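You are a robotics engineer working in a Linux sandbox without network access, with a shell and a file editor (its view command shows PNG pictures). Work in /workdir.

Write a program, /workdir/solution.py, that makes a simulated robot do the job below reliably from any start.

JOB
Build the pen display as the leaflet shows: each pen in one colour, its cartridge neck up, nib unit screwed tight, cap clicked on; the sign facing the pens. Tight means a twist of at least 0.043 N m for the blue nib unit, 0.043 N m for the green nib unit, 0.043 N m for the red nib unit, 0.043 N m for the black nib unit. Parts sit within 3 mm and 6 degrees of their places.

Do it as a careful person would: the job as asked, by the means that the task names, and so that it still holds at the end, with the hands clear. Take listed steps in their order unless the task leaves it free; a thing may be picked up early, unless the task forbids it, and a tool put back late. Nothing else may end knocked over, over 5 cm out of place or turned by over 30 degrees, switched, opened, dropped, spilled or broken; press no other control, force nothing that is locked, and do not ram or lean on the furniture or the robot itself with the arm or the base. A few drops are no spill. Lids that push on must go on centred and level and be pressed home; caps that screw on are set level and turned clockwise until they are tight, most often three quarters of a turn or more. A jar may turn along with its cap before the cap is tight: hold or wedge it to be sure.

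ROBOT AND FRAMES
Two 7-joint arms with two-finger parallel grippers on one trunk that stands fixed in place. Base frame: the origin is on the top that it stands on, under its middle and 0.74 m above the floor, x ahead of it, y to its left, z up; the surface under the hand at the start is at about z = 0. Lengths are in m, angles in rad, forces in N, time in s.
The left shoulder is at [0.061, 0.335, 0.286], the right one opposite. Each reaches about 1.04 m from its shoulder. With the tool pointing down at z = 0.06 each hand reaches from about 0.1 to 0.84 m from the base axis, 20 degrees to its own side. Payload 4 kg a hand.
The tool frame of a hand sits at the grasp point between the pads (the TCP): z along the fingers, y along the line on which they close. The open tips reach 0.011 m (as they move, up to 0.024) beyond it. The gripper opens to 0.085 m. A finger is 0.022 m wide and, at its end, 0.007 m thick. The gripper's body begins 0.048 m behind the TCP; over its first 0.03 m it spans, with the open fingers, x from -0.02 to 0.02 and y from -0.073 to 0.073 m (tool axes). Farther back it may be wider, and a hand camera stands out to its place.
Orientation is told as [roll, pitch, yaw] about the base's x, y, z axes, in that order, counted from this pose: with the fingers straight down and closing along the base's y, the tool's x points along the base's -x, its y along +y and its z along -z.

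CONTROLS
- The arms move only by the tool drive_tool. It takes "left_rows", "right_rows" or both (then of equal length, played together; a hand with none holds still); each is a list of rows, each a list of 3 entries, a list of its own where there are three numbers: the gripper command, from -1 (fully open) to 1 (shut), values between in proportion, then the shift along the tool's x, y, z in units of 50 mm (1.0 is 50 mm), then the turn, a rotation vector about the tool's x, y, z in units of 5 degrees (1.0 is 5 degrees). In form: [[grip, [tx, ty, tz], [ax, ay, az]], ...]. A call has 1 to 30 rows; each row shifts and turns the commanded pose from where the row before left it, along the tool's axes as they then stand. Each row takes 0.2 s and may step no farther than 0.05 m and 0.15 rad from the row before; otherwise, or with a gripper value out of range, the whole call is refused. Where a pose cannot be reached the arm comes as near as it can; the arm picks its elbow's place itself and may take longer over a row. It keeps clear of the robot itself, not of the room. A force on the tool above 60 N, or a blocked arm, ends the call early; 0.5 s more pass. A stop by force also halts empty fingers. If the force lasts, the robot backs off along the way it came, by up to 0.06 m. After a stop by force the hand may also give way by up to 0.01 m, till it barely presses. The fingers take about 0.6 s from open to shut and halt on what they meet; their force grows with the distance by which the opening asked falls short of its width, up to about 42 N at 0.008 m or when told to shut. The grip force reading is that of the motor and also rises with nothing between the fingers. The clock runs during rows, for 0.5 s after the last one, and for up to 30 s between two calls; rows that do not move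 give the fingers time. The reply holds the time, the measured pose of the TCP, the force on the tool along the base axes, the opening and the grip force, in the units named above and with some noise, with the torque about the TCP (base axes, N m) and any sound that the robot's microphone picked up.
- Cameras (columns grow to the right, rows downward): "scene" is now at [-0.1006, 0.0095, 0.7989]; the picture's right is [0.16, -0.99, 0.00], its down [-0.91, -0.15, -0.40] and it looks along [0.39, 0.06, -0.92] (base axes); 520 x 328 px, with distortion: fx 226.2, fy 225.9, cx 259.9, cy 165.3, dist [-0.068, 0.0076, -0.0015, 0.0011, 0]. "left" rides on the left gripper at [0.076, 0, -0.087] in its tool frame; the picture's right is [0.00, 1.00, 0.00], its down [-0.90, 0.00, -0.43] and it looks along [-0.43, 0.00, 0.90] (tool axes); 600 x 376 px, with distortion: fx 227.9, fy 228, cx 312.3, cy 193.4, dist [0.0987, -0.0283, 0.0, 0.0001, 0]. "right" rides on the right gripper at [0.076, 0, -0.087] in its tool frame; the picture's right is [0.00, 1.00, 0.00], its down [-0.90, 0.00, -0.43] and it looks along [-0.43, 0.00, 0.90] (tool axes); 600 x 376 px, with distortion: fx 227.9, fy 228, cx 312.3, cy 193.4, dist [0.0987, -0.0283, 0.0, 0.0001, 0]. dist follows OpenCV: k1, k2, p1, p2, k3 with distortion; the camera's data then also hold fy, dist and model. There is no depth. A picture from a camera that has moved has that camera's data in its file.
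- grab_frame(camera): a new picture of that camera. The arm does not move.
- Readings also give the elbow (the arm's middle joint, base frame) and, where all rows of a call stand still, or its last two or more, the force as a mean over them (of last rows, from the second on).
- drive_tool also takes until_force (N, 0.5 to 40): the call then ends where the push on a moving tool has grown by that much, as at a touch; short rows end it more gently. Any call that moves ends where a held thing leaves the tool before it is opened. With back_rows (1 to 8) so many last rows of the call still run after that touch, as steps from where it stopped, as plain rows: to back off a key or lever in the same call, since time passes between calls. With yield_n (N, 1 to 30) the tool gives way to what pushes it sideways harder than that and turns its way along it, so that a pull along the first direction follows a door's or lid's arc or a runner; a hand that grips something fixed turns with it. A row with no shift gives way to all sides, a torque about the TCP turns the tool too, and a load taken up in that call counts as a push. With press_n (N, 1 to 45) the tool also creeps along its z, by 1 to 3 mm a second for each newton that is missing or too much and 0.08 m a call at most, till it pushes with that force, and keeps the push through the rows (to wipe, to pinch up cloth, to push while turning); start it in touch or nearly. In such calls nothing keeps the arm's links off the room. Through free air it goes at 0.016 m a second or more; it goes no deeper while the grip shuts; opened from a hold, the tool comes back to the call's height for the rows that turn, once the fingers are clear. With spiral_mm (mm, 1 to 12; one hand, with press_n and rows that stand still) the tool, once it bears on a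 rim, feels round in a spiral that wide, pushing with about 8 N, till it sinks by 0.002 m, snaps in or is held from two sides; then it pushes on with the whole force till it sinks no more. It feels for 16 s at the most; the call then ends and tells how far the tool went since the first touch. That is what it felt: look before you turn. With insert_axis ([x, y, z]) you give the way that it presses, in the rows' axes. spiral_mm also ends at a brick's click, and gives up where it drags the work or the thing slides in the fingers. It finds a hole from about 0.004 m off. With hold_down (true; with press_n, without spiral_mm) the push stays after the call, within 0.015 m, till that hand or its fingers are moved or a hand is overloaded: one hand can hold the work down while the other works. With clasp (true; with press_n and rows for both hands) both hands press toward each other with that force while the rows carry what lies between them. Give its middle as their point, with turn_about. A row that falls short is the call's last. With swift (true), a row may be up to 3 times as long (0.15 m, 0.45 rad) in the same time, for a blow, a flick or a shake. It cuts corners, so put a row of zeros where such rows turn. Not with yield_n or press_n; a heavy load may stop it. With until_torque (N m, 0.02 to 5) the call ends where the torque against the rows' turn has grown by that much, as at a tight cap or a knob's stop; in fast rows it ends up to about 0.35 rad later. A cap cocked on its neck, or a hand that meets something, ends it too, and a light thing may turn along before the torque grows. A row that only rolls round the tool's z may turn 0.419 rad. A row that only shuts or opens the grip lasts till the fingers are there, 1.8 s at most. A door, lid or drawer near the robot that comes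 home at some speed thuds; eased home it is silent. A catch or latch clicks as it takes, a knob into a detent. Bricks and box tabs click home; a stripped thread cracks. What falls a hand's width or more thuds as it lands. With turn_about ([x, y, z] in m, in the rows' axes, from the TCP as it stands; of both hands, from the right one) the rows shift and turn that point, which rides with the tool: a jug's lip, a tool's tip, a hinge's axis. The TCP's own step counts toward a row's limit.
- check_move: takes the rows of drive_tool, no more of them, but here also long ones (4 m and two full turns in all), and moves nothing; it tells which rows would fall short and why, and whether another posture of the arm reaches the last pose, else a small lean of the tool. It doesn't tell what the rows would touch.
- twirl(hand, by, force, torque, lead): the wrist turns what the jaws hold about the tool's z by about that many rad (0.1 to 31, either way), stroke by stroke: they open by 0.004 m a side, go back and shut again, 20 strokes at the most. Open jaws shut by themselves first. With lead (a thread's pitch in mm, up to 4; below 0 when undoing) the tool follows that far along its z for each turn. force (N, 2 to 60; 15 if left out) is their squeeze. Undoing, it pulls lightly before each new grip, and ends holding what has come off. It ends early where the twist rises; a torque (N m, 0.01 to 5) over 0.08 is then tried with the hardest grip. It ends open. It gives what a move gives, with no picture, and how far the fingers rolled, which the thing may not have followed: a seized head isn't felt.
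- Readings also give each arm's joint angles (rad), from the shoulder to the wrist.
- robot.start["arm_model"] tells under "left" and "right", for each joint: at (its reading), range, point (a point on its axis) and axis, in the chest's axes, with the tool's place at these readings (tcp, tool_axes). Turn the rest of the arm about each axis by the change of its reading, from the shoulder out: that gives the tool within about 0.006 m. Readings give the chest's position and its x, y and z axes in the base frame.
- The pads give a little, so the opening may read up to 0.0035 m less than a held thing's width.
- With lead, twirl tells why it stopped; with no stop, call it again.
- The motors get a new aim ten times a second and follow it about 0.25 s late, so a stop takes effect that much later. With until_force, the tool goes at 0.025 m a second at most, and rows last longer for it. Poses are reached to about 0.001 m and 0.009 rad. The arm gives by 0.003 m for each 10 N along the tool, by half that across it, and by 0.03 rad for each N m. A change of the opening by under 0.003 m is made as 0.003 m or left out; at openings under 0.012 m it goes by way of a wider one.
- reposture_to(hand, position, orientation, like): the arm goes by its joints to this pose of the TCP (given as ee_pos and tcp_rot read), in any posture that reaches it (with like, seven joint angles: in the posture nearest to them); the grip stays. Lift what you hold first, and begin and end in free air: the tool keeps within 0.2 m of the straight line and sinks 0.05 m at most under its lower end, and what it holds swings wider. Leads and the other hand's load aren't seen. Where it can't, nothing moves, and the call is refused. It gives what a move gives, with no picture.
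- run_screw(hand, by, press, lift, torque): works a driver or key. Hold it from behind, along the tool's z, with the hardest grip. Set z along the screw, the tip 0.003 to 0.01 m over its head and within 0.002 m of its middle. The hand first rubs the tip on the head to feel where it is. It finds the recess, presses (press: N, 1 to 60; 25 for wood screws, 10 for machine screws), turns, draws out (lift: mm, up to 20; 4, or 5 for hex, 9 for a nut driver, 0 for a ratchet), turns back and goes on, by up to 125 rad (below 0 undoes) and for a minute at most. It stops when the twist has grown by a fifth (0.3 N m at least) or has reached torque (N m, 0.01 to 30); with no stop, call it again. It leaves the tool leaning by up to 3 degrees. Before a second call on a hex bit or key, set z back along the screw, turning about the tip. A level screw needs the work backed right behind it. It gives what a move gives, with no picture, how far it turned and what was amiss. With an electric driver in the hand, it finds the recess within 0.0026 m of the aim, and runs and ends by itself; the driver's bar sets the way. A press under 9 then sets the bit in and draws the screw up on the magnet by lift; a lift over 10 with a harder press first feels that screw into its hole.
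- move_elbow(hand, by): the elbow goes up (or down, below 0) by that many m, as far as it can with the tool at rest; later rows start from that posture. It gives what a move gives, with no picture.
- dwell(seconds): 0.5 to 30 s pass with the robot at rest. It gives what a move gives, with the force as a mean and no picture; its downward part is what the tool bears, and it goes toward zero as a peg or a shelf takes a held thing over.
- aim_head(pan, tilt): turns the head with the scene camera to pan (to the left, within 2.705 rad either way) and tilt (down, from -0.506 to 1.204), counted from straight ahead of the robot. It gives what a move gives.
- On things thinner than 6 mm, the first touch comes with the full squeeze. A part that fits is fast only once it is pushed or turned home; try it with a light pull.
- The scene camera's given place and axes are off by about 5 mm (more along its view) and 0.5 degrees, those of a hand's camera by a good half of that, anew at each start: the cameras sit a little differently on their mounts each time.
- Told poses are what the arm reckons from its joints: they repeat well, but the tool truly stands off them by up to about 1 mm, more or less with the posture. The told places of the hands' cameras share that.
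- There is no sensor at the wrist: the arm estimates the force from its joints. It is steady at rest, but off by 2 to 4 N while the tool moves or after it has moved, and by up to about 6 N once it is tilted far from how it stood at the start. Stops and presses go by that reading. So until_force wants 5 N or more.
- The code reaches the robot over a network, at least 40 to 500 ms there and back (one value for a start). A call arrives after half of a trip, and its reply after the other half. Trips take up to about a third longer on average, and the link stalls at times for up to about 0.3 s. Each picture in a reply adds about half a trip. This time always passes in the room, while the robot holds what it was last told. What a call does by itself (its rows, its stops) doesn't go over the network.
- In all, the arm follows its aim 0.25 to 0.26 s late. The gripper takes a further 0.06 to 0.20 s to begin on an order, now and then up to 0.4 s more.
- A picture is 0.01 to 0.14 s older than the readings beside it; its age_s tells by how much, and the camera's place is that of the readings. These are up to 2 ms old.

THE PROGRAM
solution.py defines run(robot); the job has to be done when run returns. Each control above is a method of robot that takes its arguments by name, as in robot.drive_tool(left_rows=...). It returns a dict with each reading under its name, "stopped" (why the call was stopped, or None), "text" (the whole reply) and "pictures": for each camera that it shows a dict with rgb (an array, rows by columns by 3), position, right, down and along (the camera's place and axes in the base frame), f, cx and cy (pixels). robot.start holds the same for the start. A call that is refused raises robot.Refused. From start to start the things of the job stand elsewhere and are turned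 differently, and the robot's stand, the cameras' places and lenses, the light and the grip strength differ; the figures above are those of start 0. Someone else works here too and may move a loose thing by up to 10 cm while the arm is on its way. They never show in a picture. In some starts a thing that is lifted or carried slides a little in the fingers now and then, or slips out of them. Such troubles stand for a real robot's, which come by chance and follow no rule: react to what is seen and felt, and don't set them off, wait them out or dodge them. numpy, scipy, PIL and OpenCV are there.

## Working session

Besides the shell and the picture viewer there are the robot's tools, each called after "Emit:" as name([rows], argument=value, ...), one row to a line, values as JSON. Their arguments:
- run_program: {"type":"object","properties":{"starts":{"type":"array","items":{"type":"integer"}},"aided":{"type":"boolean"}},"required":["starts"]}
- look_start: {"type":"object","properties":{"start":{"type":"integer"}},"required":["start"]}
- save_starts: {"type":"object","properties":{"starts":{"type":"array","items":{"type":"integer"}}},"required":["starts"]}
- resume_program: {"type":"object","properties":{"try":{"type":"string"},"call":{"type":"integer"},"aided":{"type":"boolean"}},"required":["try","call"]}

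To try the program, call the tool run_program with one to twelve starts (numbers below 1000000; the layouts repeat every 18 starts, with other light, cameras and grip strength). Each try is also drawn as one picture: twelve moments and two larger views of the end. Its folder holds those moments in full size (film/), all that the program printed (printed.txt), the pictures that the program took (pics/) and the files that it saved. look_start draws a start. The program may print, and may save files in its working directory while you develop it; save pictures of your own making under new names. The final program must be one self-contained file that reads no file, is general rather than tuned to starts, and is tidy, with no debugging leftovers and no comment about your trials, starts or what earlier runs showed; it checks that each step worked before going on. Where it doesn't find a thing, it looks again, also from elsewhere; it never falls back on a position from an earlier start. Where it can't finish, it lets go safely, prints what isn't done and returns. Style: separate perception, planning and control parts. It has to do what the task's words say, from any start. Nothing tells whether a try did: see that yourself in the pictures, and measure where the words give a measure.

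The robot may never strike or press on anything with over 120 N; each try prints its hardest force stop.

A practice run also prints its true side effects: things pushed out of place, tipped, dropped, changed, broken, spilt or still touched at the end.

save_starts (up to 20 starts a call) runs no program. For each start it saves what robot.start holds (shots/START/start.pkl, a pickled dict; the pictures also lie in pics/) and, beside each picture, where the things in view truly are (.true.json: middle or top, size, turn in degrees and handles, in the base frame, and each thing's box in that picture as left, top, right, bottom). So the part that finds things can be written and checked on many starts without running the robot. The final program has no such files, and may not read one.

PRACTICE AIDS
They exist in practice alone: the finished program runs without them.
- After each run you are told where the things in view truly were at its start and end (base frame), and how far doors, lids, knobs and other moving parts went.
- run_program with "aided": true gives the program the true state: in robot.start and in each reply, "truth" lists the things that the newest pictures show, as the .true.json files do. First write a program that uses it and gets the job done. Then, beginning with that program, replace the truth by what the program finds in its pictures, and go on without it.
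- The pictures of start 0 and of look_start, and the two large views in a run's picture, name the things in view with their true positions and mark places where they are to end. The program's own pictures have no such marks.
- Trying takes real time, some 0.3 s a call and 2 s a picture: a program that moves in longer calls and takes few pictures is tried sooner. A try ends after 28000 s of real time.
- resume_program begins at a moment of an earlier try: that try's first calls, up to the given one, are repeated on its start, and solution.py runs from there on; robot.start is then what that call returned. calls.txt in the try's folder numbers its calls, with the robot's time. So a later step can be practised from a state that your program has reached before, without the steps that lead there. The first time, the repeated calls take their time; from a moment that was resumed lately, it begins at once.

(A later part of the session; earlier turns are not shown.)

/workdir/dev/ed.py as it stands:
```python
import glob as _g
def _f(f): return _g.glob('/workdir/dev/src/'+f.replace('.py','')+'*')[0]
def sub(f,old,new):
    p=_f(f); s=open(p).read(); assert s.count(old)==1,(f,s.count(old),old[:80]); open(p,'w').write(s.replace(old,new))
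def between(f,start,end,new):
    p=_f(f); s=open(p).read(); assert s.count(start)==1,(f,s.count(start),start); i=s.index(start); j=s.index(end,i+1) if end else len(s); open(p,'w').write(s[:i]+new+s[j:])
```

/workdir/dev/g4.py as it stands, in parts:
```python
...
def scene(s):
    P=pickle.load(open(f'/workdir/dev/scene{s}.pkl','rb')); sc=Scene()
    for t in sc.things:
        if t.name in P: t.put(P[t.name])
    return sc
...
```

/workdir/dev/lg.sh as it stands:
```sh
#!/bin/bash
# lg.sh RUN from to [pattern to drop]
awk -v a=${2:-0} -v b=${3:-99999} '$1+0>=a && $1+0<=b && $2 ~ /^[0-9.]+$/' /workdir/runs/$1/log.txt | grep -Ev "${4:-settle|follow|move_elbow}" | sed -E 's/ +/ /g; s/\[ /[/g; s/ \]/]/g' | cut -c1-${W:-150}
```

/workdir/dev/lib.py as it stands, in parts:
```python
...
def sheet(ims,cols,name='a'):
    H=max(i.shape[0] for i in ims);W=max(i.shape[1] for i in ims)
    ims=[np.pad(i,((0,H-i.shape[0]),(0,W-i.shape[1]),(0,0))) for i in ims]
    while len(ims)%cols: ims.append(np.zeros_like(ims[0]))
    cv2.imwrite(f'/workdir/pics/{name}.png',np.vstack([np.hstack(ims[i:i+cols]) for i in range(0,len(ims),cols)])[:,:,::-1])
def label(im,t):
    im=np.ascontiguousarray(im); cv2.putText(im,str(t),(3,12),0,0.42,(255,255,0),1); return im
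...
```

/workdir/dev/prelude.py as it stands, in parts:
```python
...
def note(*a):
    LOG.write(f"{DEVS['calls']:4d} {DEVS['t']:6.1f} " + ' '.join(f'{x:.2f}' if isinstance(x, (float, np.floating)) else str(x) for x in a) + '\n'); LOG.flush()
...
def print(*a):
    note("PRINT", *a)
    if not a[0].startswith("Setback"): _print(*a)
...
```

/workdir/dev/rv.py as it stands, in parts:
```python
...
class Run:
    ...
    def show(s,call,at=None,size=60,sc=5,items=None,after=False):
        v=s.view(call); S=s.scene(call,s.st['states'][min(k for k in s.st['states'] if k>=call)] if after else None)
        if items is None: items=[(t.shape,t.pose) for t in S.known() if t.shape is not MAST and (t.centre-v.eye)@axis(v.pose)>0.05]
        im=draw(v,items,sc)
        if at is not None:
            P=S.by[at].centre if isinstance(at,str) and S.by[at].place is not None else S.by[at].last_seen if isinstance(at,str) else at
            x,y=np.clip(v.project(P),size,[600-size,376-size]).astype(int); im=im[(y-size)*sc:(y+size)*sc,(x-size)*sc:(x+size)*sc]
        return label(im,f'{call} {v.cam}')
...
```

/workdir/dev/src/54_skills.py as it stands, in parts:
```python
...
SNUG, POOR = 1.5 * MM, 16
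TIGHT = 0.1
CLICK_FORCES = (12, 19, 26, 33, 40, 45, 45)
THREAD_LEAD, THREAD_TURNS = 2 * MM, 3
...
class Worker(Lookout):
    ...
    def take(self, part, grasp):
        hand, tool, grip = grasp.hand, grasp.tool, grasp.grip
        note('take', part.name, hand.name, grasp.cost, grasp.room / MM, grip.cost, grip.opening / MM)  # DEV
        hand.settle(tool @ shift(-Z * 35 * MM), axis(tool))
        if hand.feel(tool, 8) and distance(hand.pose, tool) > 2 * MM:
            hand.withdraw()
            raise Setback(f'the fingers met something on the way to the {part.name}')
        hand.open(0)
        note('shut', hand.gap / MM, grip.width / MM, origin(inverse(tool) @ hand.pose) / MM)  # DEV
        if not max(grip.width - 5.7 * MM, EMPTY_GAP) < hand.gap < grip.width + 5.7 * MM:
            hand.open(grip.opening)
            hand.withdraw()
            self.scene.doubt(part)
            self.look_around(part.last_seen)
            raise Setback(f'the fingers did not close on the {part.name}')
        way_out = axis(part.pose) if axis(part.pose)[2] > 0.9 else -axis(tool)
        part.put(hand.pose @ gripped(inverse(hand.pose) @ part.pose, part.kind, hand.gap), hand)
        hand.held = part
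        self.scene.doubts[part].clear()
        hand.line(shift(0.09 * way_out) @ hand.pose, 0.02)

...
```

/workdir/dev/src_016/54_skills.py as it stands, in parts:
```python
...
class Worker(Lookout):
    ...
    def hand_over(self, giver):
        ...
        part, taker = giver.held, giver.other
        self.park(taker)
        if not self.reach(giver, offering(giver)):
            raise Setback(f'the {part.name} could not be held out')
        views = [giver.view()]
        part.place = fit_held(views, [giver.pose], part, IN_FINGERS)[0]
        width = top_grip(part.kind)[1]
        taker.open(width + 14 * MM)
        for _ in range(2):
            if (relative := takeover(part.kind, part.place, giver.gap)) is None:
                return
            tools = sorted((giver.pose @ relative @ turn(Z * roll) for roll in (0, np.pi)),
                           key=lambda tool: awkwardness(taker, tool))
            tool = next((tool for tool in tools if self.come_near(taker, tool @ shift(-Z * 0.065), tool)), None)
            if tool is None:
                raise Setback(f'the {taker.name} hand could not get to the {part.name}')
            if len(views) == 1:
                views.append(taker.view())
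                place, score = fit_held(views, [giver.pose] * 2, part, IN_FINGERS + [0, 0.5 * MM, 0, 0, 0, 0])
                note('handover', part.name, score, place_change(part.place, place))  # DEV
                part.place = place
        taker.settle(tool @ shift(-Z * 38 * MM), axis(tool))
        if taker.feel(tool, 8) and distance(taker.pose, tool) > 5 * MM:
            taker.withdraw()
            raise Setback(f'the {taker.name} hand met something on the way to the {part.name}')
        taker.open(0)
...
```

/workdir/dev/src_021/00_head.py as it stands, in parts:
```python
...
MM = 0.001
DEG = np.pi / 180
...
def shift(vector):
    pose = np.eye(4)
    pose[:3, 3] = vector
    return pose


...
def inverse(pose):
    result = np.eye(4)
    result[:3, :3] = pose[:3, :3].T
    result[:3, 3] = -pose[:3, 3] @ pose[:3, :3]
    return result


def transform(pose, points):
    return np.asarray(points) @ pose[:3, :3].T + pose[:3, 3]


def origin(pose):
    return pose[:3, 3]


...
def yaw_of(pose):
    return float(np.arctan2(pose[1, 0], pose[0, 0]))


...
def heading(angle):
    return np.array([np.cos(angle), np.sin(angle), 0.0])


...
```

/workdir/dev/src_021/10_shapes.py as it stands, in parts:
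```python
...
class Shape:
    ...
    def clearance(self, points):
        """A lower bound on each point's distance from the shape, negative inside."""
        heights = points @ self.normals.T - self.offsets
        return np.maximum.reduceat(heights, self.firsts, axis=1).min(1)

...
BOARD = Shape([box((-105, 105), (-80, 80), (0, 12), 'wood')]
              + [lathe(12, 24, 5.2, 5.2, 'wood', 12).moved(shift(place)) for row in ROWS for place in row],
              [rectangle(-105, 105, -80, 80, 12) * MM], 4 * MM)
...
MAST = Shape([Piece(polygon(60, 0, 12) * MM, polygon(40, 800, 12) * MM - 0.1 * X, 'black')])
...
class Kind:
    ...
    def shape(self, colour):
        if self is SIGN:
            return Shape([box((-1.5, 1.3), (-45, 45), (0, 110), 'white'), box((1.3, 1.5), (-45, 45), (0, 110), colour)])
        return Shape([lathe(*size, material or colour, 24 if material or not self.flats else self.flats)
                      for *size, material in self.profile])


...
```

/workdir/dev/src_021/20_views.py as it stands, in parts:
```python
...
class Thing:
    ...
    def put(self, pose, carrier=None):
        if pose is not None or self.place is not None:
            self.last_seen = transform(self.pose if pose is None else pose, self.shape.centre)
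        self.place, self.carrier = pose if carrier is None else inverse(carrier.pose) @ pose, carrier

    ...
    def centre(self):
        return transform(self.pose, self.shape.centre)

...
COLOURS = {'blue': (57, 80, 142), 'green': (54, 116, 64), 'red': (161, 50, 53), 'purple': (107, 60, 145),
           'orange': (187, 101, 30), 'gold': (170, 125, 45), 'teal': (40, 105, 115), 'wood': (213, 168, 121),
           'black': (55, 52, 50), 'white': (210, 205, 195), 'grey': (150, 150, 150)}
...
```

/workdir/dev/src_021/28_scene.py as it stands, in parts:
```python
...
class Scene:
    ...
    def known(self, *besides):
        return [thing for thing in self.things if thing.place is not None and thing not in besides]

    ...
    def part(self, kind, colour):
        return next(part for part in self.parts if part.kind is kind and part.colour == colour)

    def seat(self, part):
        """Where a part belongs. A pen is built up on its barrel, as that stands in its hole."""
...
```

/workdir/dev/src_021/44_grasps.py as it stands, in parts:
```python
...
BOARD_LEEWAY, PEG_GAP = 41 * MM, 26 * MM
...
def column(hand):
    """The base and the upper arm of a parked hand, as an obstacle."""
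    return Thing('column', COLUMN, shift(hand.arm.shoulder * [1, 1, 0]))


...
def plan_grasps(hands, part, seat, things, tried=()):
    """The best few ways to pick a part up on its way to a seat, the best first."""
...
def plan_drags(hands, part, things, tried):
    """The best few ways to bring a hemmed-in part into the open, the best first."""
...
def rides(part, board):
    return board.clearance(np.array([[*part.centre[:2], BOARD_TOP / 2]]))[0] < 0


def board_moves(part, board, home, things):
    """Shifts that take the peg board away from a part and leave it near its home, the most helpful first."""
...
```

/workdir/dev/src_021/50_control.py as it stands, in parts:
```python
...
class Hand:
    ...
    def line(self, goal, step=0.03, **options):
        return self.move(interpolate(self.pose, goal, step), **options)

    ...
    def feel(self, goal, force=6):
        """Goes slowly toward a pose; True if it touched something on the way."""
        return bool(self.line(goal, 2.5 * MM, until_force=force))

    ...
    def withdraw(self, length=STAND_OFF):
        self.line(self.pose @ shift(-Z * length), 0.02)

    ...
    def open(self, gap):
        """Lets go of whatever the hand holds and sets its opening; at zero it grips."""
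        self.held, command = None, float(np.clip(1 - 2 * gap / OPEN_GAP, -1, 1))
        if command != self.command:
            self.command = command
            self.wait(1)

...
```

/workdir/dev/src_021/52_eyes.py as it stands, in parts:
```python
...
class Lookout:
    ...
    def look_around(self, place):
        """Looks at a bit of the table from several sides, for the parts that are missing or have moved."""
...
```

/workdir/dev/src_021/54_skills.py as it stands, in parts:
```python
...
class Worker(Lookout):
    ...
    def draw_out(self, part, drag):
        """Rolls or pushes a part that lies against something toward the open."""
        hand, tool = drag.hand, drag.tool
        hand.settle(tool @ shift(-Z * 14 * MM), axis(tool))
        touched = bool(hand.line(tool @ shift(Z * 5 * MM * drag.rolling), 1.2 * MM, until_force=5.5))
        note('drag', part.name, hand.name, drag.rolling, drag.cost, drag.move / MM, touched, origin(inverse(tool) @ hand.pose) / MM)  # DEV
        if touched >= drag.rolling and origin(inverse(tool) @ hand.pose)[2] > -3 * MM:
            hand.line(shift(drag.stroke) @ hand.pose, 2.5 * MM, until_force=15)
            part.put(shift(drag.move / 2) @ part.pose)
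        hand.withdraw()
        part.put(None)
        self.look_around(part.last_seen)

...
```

```bash
cd /workdir; export OMP_NUM_THREADS=1 OPENBLAS_NUM_THREADS=1; cp dev/src_021/54_skills.py dev/src/54_skills.py
python - <<'E'
exec(open('/workdir/dev/ed.py').read())
between('54_skills','        touched = bool(hand.line(tool @ shift(Z * 5 * MM','        hand.withdraw()\n        part.put(None)\n        self.look_around(part.last_seen)\n\n    def shift_board','''        for _ in range(2):
            touched = hand.feel(tool @ shift(Z * 8 * MM * drag.rolling))
            if down := origin(inverse(tool) @ hand.pose)[2] > -3 * MM:
                break
        note('drag', part.name, hand.name, drag.rolling, drag.cost, drag.move / MM, touched, origin(inverse(tool) @ hand.pose) / MM)  # DEV
        if down and touched >= drag.rolling:
            hand.line(hand.pose @ shift(Z * ROLLING_PRELOAD * drag.rolling))
            hand.line(shift(drag.stroke) @ hand.pose, 2.5 * MM, until_force=15)
            part.put(shift(drag.move / 2) @ part.pose)
''')
sub('54_skills','TIGHT = 0.1\n','ROLLING_PRELOAD = 3 * MM\nTIGHT = 0.1\n')
E
cat dev/g4.py; cat > dev/top.py <<'E'
"""top view of a scene"""
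def top(S, extra=(), k=1500, x0=0.05, y0=-0.68, w=0.6, h=0.62):
    im=np.full((int(h*k),int(w*k),3),225,np.uint8)
    def px(P): return np.int32(np.c_[(y0+w-P[:,1])*k,(x0+h-P[:,0])*k])
    for t in sorted(S.known(),key=lambda t:(t.kind is not None,t.centre[2])):
        if t.shape is MAST: continue
        for p in t.shape.pieces:
            hull=cv2.convexHull(px(transform(t.pose,p.corners))); cv2.fillConvexPoly(im,hull,COLOURS[p.material]); cv2.polylines(im,[hull],True,(0,0,0),1)
    for P,c in extra: cv2.polylines(im,[cv2.convexHull(px(P))],True,c,1)
    return im
E
cat > /tmp/a.py <<'E'
exec(open('/workdir/dev/rv.py').read().split("if __name__")[0]); exec(open('/workdir/dev/top.py').read())
r=Run('021_start45'); ims=[]
for c in (632,888):
    S=r.scene(min(r.V,key=lambda k:abs(k-c)),r.st['states'][c]); ims.append(top(S))
    if c==632:
        p=S.by['blue nib unit']; print([ (m/MM).round() for m in board_moves(p,S.board,S.board.pose,S.known(p,S.board)+[column(h) for h in S.hands.values()])])
        print([(g.cost,g.room) for g in plan_grasps(list(S.hands.values()),p,S.seat(p),S.known(p))][:2],[(d.cost,d.move) for d in plan_drags(list(S.hands.values()),p,S.known(p),[])][:2])
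sheet(ims,2)
E
python /tmp/a.py
```

```text
exec(open('/workdir/dev/lib.py').read())
from multiprocessing import Pool
class Fake:
    def can_follow(s,p): return True
    def __init__(s,st,name):
        s.name=name; s.side=1 if name=='left' else -1
        s.arm=Arm(st['arm_model'][name],np.array(st['chest position']))
        s.joints=np.array(st[name+'_joint angles']); s.pose=rdpose(st,name); s.gap=0.03; s.held=None; s.pose=pose_along([.27,s.side*.56,.36],-Z,heading(s.side*30*DEG))
        s.home=pose_along([.33,s.side*.3,.36],-Z,X)
        s.parking=pose_along([.27,s.side*.56,.36],-Z,heading(180*DEG-s.side*20*DEG))
    def go(s,poses):
        s.joints=s.arm.follow(s.joints,poses)[-1]; s.pose=poses[-1]
def scene(s):
    P=pickle.load(open(f'/workdir/dev/scene{s}.pkl','rb')); sc=Scene()
    for t in sc.things:
        if t.name in P: t.put(P[t.name])
    return sc
def job(s):
    st=load(s)['start']; sc=scene(s); H=[Fake(st,n) for n in('left','right')]; H[0].other,H[1].other=H[1],H[0]
    L=[]
    for p in sc.parts:
        t0=time.time(); G=plan_grasps(H,p,sc.seat(p),sc.known(p)); dt=time.time()-t0
        tilt=angle_between(axis(p.pose),Z)/DEG
        if not G: m=f'{p.name} NONE {p.centre*1000} tilt {tilt:.0f} ({dt:.0f}s)'
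        else:
            g=G[0]; pl=inverse(g.grip.tool); top=upright_in_hand(pl); useful=top or takeover(p.kind,pl,g.grip.width) is not None
            m=f'{p.name} c{g.cost:.1f} {g.hand.name[0]} {"top" if top else "side"} {"" if useful else "USELESS"} room {g.room*1000:.1f} lean {angle_between(axis(g.tool),-Z)/DEG:.0f} ({dt:.0f}s)'
        if (not G or g.room<1.5*MM) and tilt>60:
            t0=time.time(); D=(plan_drags(H,p,sc.known(p),[])+[None])[0]
            m+=f' | drag {D and (D.hand.name[0],round(angle_between(axis(D.tool),-Z)/DEG),"roll" if D.rolling else "push",round(float(np.linalg.norm(D.move))*1000),round(float(D.cost),1))} ({time.time()-t0:.0f}s)'
        if not G or g.room<1.5*MM:
            for b in sc.loose():
                if b is not p and np.linalg.norm(b.centre-p.centre)<.07:
                    G2=plan_grasps(H,p,sc.seat(p),sc.known(p,b)); G3=plan_grasps(H,b,sc.seat(b),sc.known(b))
                    if G2 and G2[0].room>1.5*MM: m+=f' | without {b.name}: c{G2[0].cost:.1f} room {G2[0].room*1000:.1f} (its own room {G3 and round(G3[0].room*1000,1)})'
        if not G or g.cost>7 or dt>3 or g.room<1.5*MM: L.append(m)
        p.put(sc.seat(p),sc.stand)
    return f'{s}: '+'\n    '.join(L)
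if __name__=='__main__':
  with Pool(2) as p:
    for r in p.imap(job,[int(a) for a in sys.argv[1:]] or STARTS): print(r)
[array([21., 21.,  0.]), array([ 21., -21.,   0.]), array([20., -0.,  0.]), array([18.,  8.,  0.]), array([18., -8.,  0.]), array([15., 37.,  0.]), array([ 15., -37.,   0.]), array([14., 14.,  0.]), array([ 14., -14.,   0.])]
[(np.float64(19.598830698036718), np.float64(0.0005770280028334247)), (np.float64(19.862966352289867), np.float64(0.0020835541985897072))] [(np.float64(10.44812325857577), array([-0.01,  0.01, -0.  ])), (np.float64(10.44812325857577), array([-0.01,  0.01, -0.  ]))]
```

View /workdir/pics/a.png

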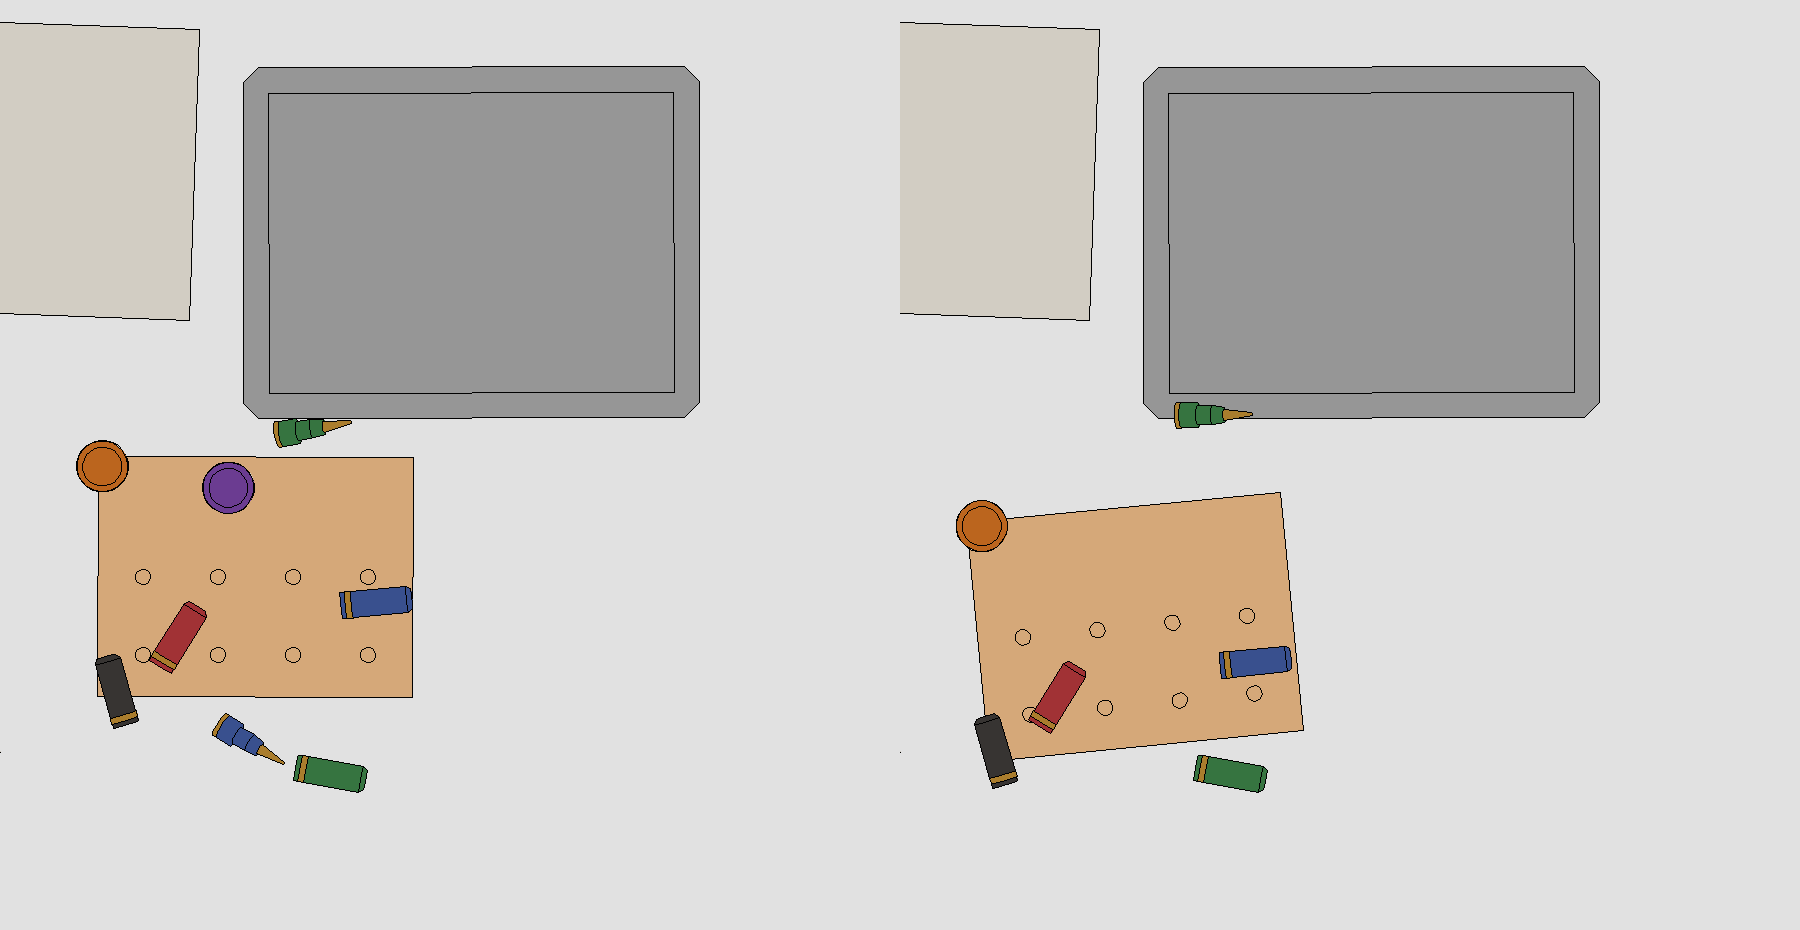

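```bash
cd /workdir; export OMP_NUM_THREADS=1 OPENBLAS_NUM_THREADS=1; cat > /tmp/a.py <<'E'
exec(open('/workdir/dev/g4.py').read().split("def job")[0]); exec(open('/workdir/dev/top.py').read())
sheet([label(top(scene(s),k=500,x0=0.05,y0=-0.68,w=0.7,h=0.62),str(s)) for s in range(18)],5)
E
python /tmp/a.py
```

```text
(no output)
```

View /workdir/pics/a.png

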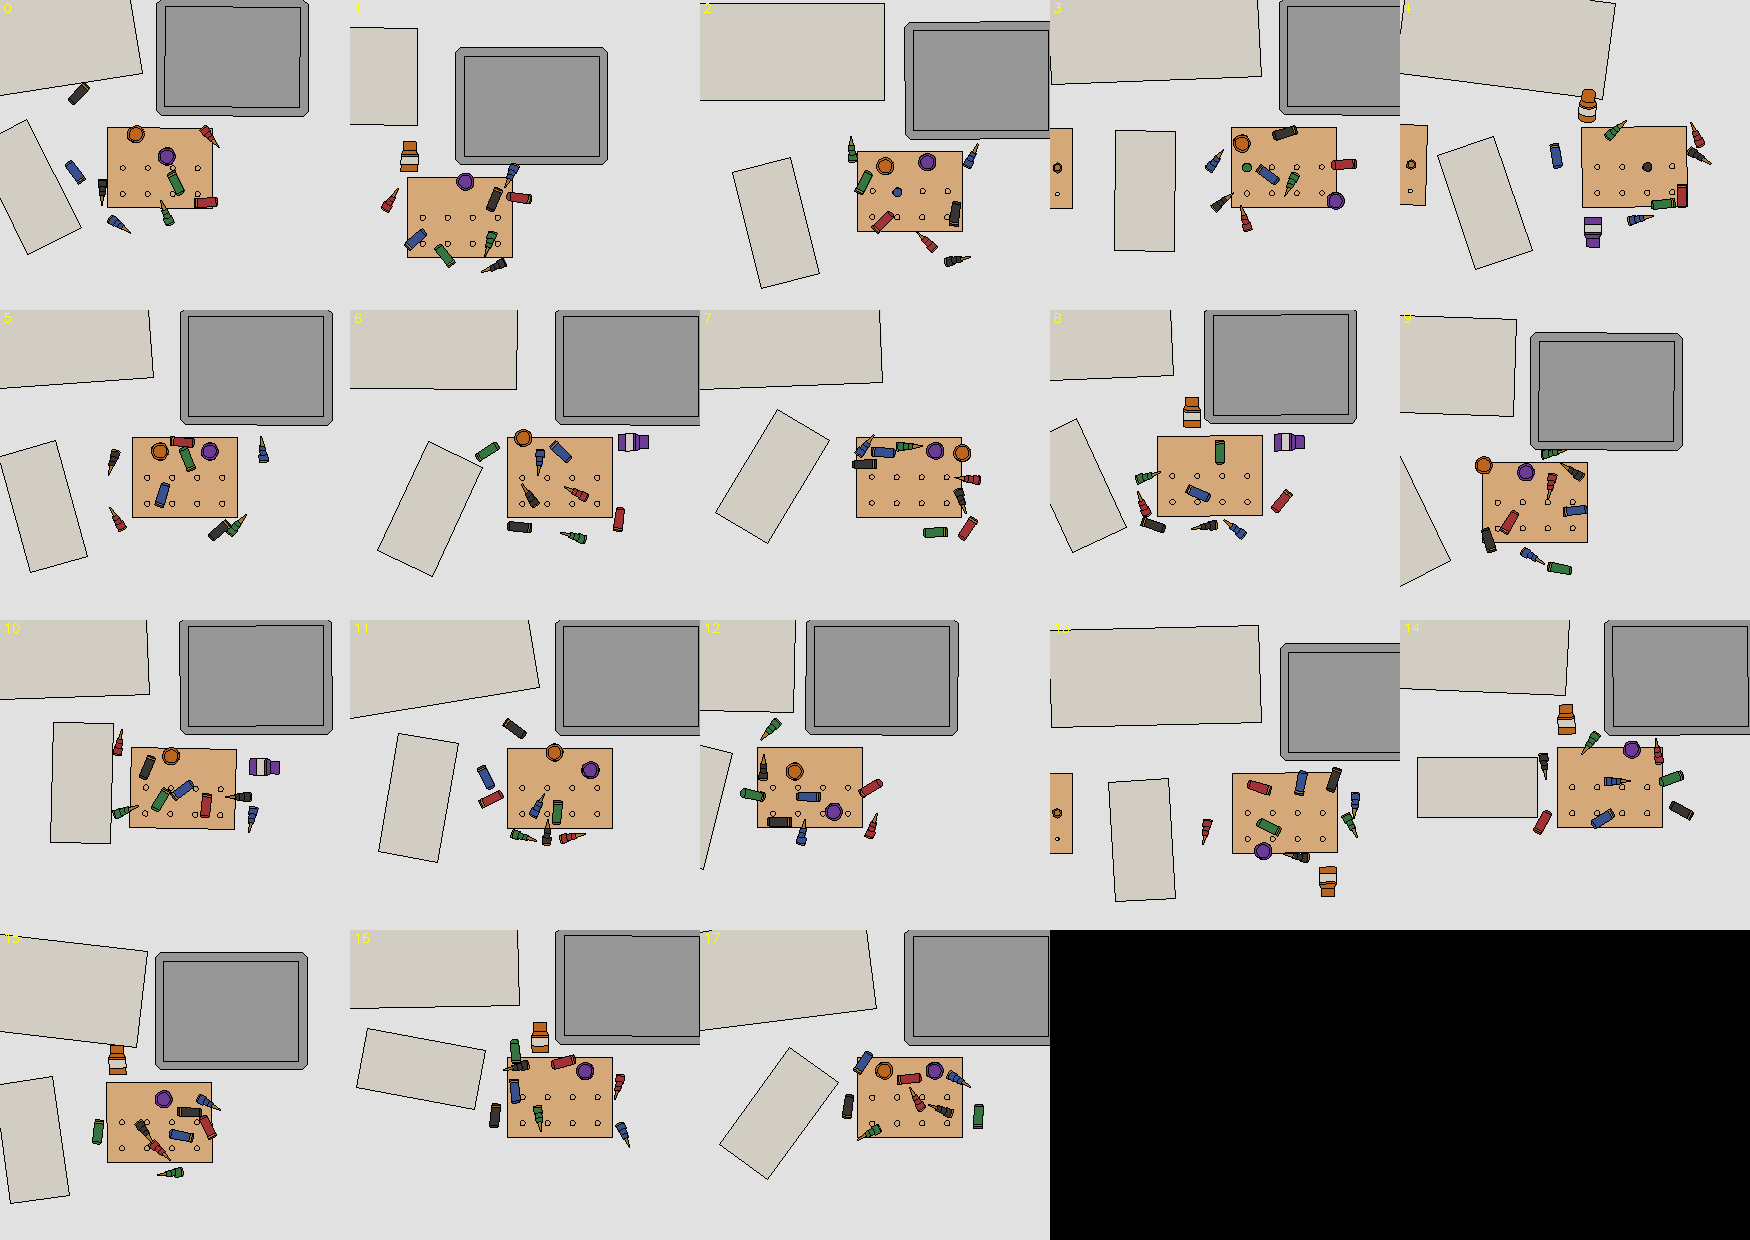

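```bash
cd /workdir; python - <<'E'
exec(open('/workdir/dev/ed.py').read())
between('44_grasps','def board_moves(','def plan_board_shifts','''def board_moves(part, board, home, things):
    """Shifts that take the peg board away from a part, the most helpful first.

    They leave the board near its home, and shove no other part into a corner.
    """
    def gap(body, move):
        return min(board.clearance(body - move).min(), 0.05)

    fixed, options = [thing for thing in things if thing.kind is None], []
    own, *lying = [transform(thing.pose, thing.shape.hull(4 * MM)) for thing in [part] + things
                   if thing.kind and not rides(thing, board)]
    outline = transform(board.pose, BOARD.hull(8 * MM))
    leeway = min(clearance(outline, fixed, 8 * MM), 5 * MM)
    for angle, length in itertools.product(np.arange(0, 360, 22.5) * DEG, (20, 30, 40)):
        move = heading(yaw_of(board.pose) + angle) * length * MM
        shoved = [body + move for body in lying if gap(body, move) < min(gap(body, 0), 3 * MM) - 1 * MM]
        if (np.linalg.norm(origin(board.pose) + move - origin(home)) < BOARD_LEEWAY
                and gap(own, move) > gap(own, 0) + 12 * MM
                and clearance(np.vstack([outline + move / 2, outline + move]), fixed, 8 * MM) >= leeway
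                and all(clearance(body, fixed, 0.02) == 0.02 for body in shoved)):
            options.append((12 * MM * len(shoved) - gap(own, move), move))
    return [move for _, move in sorted(options, key=lambda option: option[0])]


''')
E
bash dev/lg.sh 021_start43 1290 1480 'follow|move_elbow|check' | head -70;  bash dev/lg.sh 021_start43 520 570 'settle|follow|move_elbow|check'
```

```text
1305 2199.4 seated blue cap 0.51 [1.38 -0.5 1.45] 1.61
1305 2199.4 seated green cap 0.56 [0.24 -0.2 1.28] 0.44
1305 2199.4 seated red cap 0.68 [-0.7 -0.22 1.26] 0.23
1305 2199.4 seated black cap 0.68 [0. 0.21 0.78] 0.23
1305 2199.4 == orange ink bottle 1
1314 2211.3 confirm orange ink bottle 2 0.54 True at [382.89 -533.88 19.21] tilt 83 err [-0.11 16.12 2.21] tt 91
1317 2215.3 take orange ink bottle right 0.23 4.00 0.00 50.40
1318 2216.1 settle [0.15 -0.32 0.2] [-0.02 0.4 0.]
1319 2216.9 settle [-0.91 0.28 0.33] [-0.29 -0.01 0.07]
1320 2217.7 settle [0.01 0.16 -0.42] [0.12 -0.28 0.04]
1321 2218.7 settle [0.33 -0.71 -0.25] [0.34 0.12 0.09]
1323 2223.7 shut 33.60 34.40 [0.19 -0.23 -0.43]
1324 2225.3 == orange ink bottle 2
1330 2234.0 inspect orange ink bottle 0.44 d[0.26 0.26 2.11] r[-0.01 5.04 -0.13] at [300.46 3.19 255.04] tilt 94 err [-15.54 2.19 -1.96] tt 86
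1337 2244.6 settle [-0.19 0.56 -1.12] [0.04 0.17 -0.05]
1338 2245.4 settle [0.11 0.59 0.19] [0.04 0.17 -0.05]
1339 2246.3 settle [-0.7 -0.43 0.61] [-0.08 0.17 0.01]
1340 2247.1 settle [0.1 -0.08 -0.1] [0.16 -0.52 -0.05]
1342 2252.0 shut 0.00 26.00 [0.09 -0.11 0.77]
1344 2254.6 PRINT Setback: the left hand did not get hold of the orange ink bottle.
1344 2254.6 == orange ink bottle 3
1353 2266.9 inspect orange ink bottle 0.45 d[0.4 0.46 3.7] r[-0.01 -6.33 0.01] at [301.1 1.68 257.26] tilt 89 err [-14.9 1.68 -1.74] tt 88
1360 2276.9 settle [-0.69 1.02 -0.78] [-0.1 0.12 0.26]
1361 2277.7 settle [0.18 -0.28 -0.02] [0.01 0.12 0.2]
1362 2278.6 settle [0.07 0.12 0.38] [0.07 -0.45 0.26]
1363 2279.3 settle [0.06 0.32 -0.47] [0.01 0.24 -0.27]
1365 2284.3 shut 0.00 26.00 [0.37 0.19 0.5]
1367 2286.9 PRINT Setback: the left hand did not get hold of the orange ink bottle.
1367 2286.9 == orange ink bottle 4
1371 2294.9 ! left reposture_to []
1374 2301.0 ! right reposture_to []
1380 2309.2 inspect orange ink bottle 0.37 d[-0.26 0.1 -0.31] r[-0.05 4.23 -0.54] at [298.05 0.84 258.1] tilt 92 err [-14.95 2.84 -2.9] tt 89
1387 2319.9 settle [-0.5 0.24 0.2] [0. 0. 0.03]
1388 2321.4 settle [0.77 -0.37 0.06] [0. -0.05 0.03]
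1389 2322.3 settle [-0.04 -0.28 -0.13] [0. -0.05 0.03]
1390 2323.1 settle [0.25 -0.18 0.02] [0.29 0.4 -0.38]
1392 2328.0 shut 0.00 26.00 [0.36 0.2 0.46]
1394 2330.7 PRINT Setback: the left hand did not get hold of the orange ink bottle.
1394 2330.7 == orange ink bottle 5
1403 2342.9 inspect orange ink bottle 0.38 d[-0.34 0.22 -0.01] r[0. -1.1 -0.2] at [300.53 -0.05 259.22] tilt 91 err [-15.47 1.95 -2.78] tt 89
1410 2352.9 settle [0.02 1.1 -0.06] [-0.12 0.16 0.07]
1411 2353.7 settle [-0.33 -0.33 0.12] [-0. -0.24 -0.04]
1412 2354.6 settle [0.33 -0.42 0.11] [0.05 0.27 -0.16]
1413 2355.4 settle [0.11 -0.25 0.2] [-0.41 -0.13 -0.04]
1415 2360.3 shut 0.00 26.00 [0.02 -0.52 1.]
1417 2363.1 PRINT Setback: the left hand did not get hold of the orange ink bottle.
1417 2363.1 == orange ink bottle 6
1426 2375.1 inspect orange ink bottle 0.40 d[-0.34 0.34 -0.13] r[0. -0.89 0.24] at [300.55 0.1 260.29] tilt 91 err [-15.45 2.1 -1.71] tt 88
1433 2385.3 settle [-0.1 0.95 0.44] [0.2 -0.08 0.11]
1434 2386.1 settle [-0.04 -0.39 0.14] [-0.15 0.09 -0.]
1435 2386.9 settle [0.04 0.51 0.04] [-0.15 0.09 -0.]
1436 2387.8 settle [-0.28 -0.54 0.04] [0.31 -0.19 -0.]
1438 2392.9 shut 0.00 26.00 [-0.43 0.15 1.24]
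1440 2396.2 PRINT Setback: the left hand did not get hold of the orange ink bottle.
1440 2396.2 == orange ink bottle 7
1451 2417.3 == purple ink bottle 1
1461 2430.7 confirm purple ink bottle 2 0.69 True at [385.35 -459.2 41.44] tilt 0 err [0.35 -0.2 0.44] tt 0
1462 2430.7 take purple ink bottle right 0.01 4.00 0.00 40.00
1463 2432.1 settle [-1.15 -0.56 -0.53] [0.01 -0.01 -0.21]
1464 2432.9 settle [0.25 -0.62 -0.13] [-0.01 0.07 0.07]
1465 2433.7 settle [0.45 0.91 0.37] [-0.01 0.07 0.13]
1466 2434.5 settle [0.15 0.02 0.47] [-0.02 -0.06 -0.33]
1468 2439.3 shut 25.60 26.00 [-0.19 -0.41 1.03]
1469 2441.0 == purple ink bottle 2
1475 2450.1 inspect purple ink bottle 0.67 d[-1.38 0.77 -0.55] r[-0.23 0.25 0.01] at [328.83 -21.87 280.03] tilt 45 err [-0.17 -0.87 0.03] tt 44
1479 2454.4 inspect2 0.65 d[-0. 1.68 -0.] r[-0.11 0. 0.] d[1.09 0. -0.17] r[-0. 0.42 -0.02]
 522 717.5 inspect red nib unit 0.64 d[-0.39 -0.25 0.87] r[-0.03 1. 0.] at [329.28 17.65 277.33] tilt 45 err [-2.72 531.65 263.33] tt 78
 526 721.8 inspect2 0.55 d[-0. -0.61 -0.01] r[1.56 0. -0.01] d[0.36 0. 0.04] r[0. -0.11 0.02]
 532 729.2 barrel 0.76 [0.08 -0.81 -0.05]
 532 729.2 hover left [-1.27 -1.03 -0.03]
 532 729.2 own view 0.77 [-0.86 2.41] d[-1.8 -0.56 -0.] r[0.99 -2.47 0.01]
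 537 735.5 lowered red nib unit [0. 0. 0.] [-0.18 0.18 7.04]
 539 737.9 == red nib unit 4
 543 741.2 barrel 0.56 [0.19 -0.53 -0.]
 543 741.2 hover left [0.01 0.13 -0.15]
 549 810.7 ! left twirl the grip shut on nothing ['heard: thud']
 549 810.7 twirl 14.84 the grip shut on nothing 0.00 [0.25 0.53 4.14]
 550 812.2 PRINT Setback: the red nib unit did not come tight.
 550 812.2 == black nib unit 1
 562 829.8 confirm black nib unit 2 0.60 True at [285.57 -504.22 18.59] tilt 99 err [-0.43 -0.22 0.59] tt 99
 564 831.9 take black nib unit right 1.71 3.30 1.35 33.20
 570 839.9 shut 16.80 17.20 [0.82 -0.2 0.54]
```

```bash
cd /workdir; bash dev/lg.sh 021_start46 480 665 'settle|follow|move_elbow|check'; echo; bash dev/lg.sh 021_start54 255 335 'settle|follow|move_elbow|check'
```

```text
 480 824.1 seated blue cartridge 0.62 [6.81 0.5 0.73] 5.47
 480 824.1 seated green cartridge 0.63 [1.62 -2.41 0.36] 3.16
 480 824.1 seated red cartridge 0.66 [0.92 -1.64 0.58] 1.62
 480 824.1 seated black cartridge 0.47 [-0.19 -0.68 0.5] 1.24
 480 824.1 == blue nib unit 1
 490 843.1 confirm blue nib unit 2 0.65 True at [270.75 -483.32 5.79] tilt 103 err [0.75 -0.32 -0.21] tt 99
 491 843.1 take blue nib unit right 1.37 3.51 1.05 33.20
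 497 854.2 shut 16.80 17.20 [-0.72 -0.25 1.04]
 498 856.1 == blue nib unit 2
 504 867.2 inspect blue nib unit 0.60 d[-0.71 0.06 -1.5] r[-0.02 -1.32 -0.11] at [306.13 1.78 258.27] tilt 100 err [0.13 -1.22 1.27] tt 98
 517 889.6 shut 12.50 12.40 [0.18 -0.23 0.85]
 519 892.9 == blue nib unit 3
 528 906.6 inspect blue nib unit 0.67 d[0.22 0.18 -0.69] r[-0.02 -0.32 -0.01] at [330.4 18.34 279.11] tilt 45 err [0.4 -0.66 0.11] tt 43
 532 912.2 inspect2 0.57 d[0. -0.53 -0.02] r[2.06 -0. 0.04] d[-0.26 0. -0.09] r[0. -0.53 -0.04]
 538 921.8 barrel 0.27 [-0.11 -0.55 -0.]
 538 921.8 hover left [-1.82 -1.29 -0.07]
 538 921.8 own view 0.02 [0.16 1.63] d[-1.26 0.11 0.] r[0.73 0.91 -0.]
 544 931.4 inspect blue nib unit 0.63 d[0.12 0.16 -0.4] r[-0.01 1.75 -0.01] at [329.7 17.78 279.65] tilt 45 err [-0.3 -0.22 0.65] tt 42
 548 936.9 inspect2 0.57 d[-0. -0.09 -0.02] r[1.77 0. -0.08] d[0.17 0. -0.03] r[0. 0.11 0.07]
 554 945.8 barrel 0.71 [-0.1 -0.65 0.02]
 554 945.8 hover left [0.17 -1.11 0.36]
 554 945.8 own view 0.71 [-1.16 1.92] d[-1.53 -0.77 0.09] r[1.49 -1.09 -0.01]
 559 954.0 lowered blue nib unit [0. 0. 0.] [0.87 -0.25 9.07]
 562 958.2 lowered blue nib unit [1.2 0. 0.] [1.47 -0.45 9.17]
 565 962.3 lowered blue nib unit [-1.2 0. 0.] [-1.03 0.05 9.17]
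 568 966.3 lowered blue nib unit [0. 1.2 0.] [0.47 0.25 9.27]
 571 970.7 lowered blue nib unit [-0. -1.2 0.] [0.07 -1.55 8.97]
 574 974.9 lowered blue nib unit [1.34 1.34 0.] [1.37 1.55 9.07]
 577 979.0 lowered blue nib unit [-1.34 -1.34 0.] [-0.43 -2.15 12.37]
 580 983.1 lowered blue nib unit [-1.34 1.34 0.] [-1.33 1.05 8.97]
 583 987.1 lowered blue nib unit [1.34 -1.34 0.] [1.47 -1.55 12.27]
 586 991.4 lowered blue nib unit [2.8 0. 0.] [2.77 -0.45 12.07]
 589 995.6 lowered blue nib unit [-2.8 0. 0.] [-2.73 -0.65 11.67]
 592 999.6 lowered blue nib unit [0. 2.8 0.] [0.37 2.55 12.37]
 595 1003.8 lowered blue nib unit [-0. -2.8 0.] [0.37 -2.45 12.27]
 596 1005.0 PRINT Setback: the blue nib unit did not go in.
 596 1005.0 == blue nib unit 4
 602 1015.6 inspect blue nib unit 0.67 d[0.67 0.05 0.61] r[-0.01 2.93 0.01] at [326.73 16.76 278.96] tilt 45 err [-1.27 -0.24 0.96] tt 44
 606 1021.4 inspect2 0.60 d[-0. 0.38 -0.] r[0.85 0. -0.08] d[-0.05 0. -0.35] r[0.01 0.26 0.09]
 612 1031.1 barrel 0.80 [-0.12 -0.59 0.03]
 612 1031.1 hover left [0.06 0.19 0.06]
 612 1031.1 own view 0.34 [0.06 1.09] d[-1.01 0.04 0.31] r[0.37 -1.91 -0.]
 617 1039.3 lowered blue nib unit [0. 0. 0.] [0.39 -0.31 8.89]
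 620 1043.4 lowered blue nib unit [1.2 0. 0.] [1.19 -0.31 8.69]
 623 1047.7 lowered blue nib unit [-1.2 0. 0.] [-0.61 -0.61 8.89]
 626 1051.8 lowered blue nib unit [0. 1.2 0.] [0.59 -0.31 8.69]
 629 1055.6 lowered blue nib unit [-0. -1.2 0.] [0.09 -2.11 11.79]
 632 1059.8 lowered blue nib unit [1.34 1.34 0.] [1.69 0.99 8.39]
 634 1062.8 == blue nib unit 5
 638 1066.7 barrel 0.40 [-0.29 0.41 -0.]
 638 1066.7 hover left [0.29 0.44 -0.22]
 645 1140.7 twirl 17.98 None 19.10 [-0.28 1.98 0.7]
 646 1162.7 twirl 0.72 the twist at the wrist rose to the torque asked for 19.10 [0.12 0.78 0.4]
 647 1174.0 twirl 0.05 the twist at the wrist rose to the torque asked for 19.10 [0.12 0.68 0.2]
 648 1175.6 == black nib unit 1
 660 1197.4 confirm black nib unit 2 0.47 True at [316.53 -456.97 15.46] tilt 74 err [-0.47 0.03 -0.54] tt 72
 661 1197.4 take black nib unit right 0.69 3.20 0.30 33.20

 258 393.6 hover left [0.25 -0.03 0.83]
 258 393.6 own view -0.03 [0.41 0.72] d[-0.96 0.34 0.74] r[-0.14 -2.01 -0.]
 264 401.9 inspect black barrel 0.69 d[1.44 -0.42 2.14] r[0.04 1.02 0.02] at [330.29 29.55 288.18] tilt 45 err [-0.71 8.55 8.18] tt 45
 268 406.2 inspect2 0.16 d[-0. 1.03 -0.] r[-0.21 -0. 0.] d[0.07 0. -1.38] r[0. 0.11 0.01]
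 275 419.7 hover left [0.44 -0.4 0.42]
 275 419.7 own view 0.71 [-0.25 -1.77] d[0.98 -0.21 1.38] r[0.17 0.73 0.05]
 280 425.5 lowered black barrel [0.03 -0.25 11.63] 16.70
 281 442.7 spiral [1.03 -0.25 9.93]
 282 444.0 PRINT Setback: the black barrel did not go in.
 282 444.0 == black barrel 3
 288 455.0 inspect black barrel 0.70 d[0.88 -0.07 -0.23] r[-0.05 0.66 0.02] at [329.23 29.9 290.65] tilt 45 err [0.23 7.9 6.65] tt 47
 292 459.3 inspect2 0.27 d[-0. 3.37 -0.03] r[-1.76 0. 0.05] d[0.23 0. 2.95] r[-0. -0.03 -0.06]
 299 473.1 hover left [0.2 -0.22 0.14]
 299 473.1 own view 0.70 [1.71 -1.08] d[0.44 1.39 1.23] r[-1.28 1.03 -0.06]
 304 478.9 lowered black barrel [-0.2 -0.15 10.11] 17.30
 305 495.9 spiral [-0.4 3.65 8.51]
 306 497.8 PRINT Setback: the black barrel did not go in.
 306 497.8 == black barrel 4
 307 501.4 ! right reposture_to []
 310 509.0 ! left reposture_to []
 316 517.3 inspect black barrel 0.69 d[-0.91 -0.46 0.43] r[0.05 -1.43 0.04] at [329.64 29.86 292.8] tilt 45 err [-0.36 5.86 5.8] tt 45
 320 521.8 inspect2 0.25 d[-0. 0.9 -0.] r[-0.18 -0. 0.] d[-0.02 0. 1.51] r[-0. -0.03 -0.02]
 326 529.8 hover left [-0.39 0.36 -0.9]
 326 529.8 own view -0.10 [0.4 -1.94] d[1.92 0.32 -0.48] r[0.03 0.87 -0.02]
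 332 538.8 inspect black barrel 0.69 d[7.39 -0.65 0.97] r[0.1 3.59 -0.02] at [333.85 28.14 289.07] tilt 45 err [-1.15 4.14 5.07] tt 45
```

```bash
cd /workdir; export OMP_NUM_THREADS=1 OPENBLAS_NUM_THREADS=1; cat > /tmp/a.py <<'E'
exec(open('/workdir/dev/rv.py').read().split("if __name__")[0])
ims=[]
r=Run('021_start43')
for c in (1310,1314,1330,1353): c=min(r.V,key=lambda k:abs(k-c)); ims.append(r.show(c,'orange ink bottle',size=73,sc=3))
r=Run('021_start54')
for c in (264,268,275,288): c=min(r.V,key=lambda k:abs(k-c)); ims.append(r.show(c,'black barrel',size=73,sc=3))
sheet(ims,4)
E
python /tmp/a.py; bash dev/lg.sh 021_start54 228 256 'settle|follow|move_elbow|check'
for k in "nib unit" cap cartridge barrel "ink bottle"; do echo "$k: "; cat runs/02[01]_*/log.txt | grep "lowered .* $k" | sed -E 's/.*\[([^]]*)\][^[]*$/\1/' | awk '{printf "%d\n", $3+100.5}' | sort -n | uniq -c | awk '{printf "%d:%d ", $2-100, $1} END {print ""}'; done
```

```text
 229 358.4 == black barrel 1
 234 362.8 confirm black barrel True at [333.88 254.92 49.55] tilt 1 err [-1.12 -0.08 0.55] tt 0
 235 362.8 take black barrel left 0.01 3.93 0.00 31.00
 241 371.2 shut 17.30 17.00 [0.58 0.35 -0.72]
 242 372.8 == black barrel 2
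 248 380.8 inspect black barrel 0.69 d[0.1 -0.4 1.61] r[0.05 0.16 0.03] at [330.96 30.14 289.02] tilt 45 err [-0.04 9.14 9.02] tt 45
 252 385.1 inspect2 0.15 d[-0. 1.51 -0.] r[-0.67 -0. 0.] d[0.21 0. -0.5] r[-0. 0.07 0.]
nib unit: 
4:5 5:12 6:24 7:21 8:19 9:24 10:2 11:6 12:10 13:3 
cap: 
-2:2 -1:2 0:6 1:25 2:22 3:11 14:1 15:1 16:1 17:3 18:4 19:2 20:1 
cartridge: 
-2:1 0:11 1:13 2:30 3:14 4:9 5:6 15:1 60:3 
barrel: 
-1:5 0:22 1:31 2:15 6:1 10:1 12:1 20:6 21:5 22:5 
ink bottle: 
-2:1 0:8 1:15 2:5 5:1 12:1 22:2 26:1 
```

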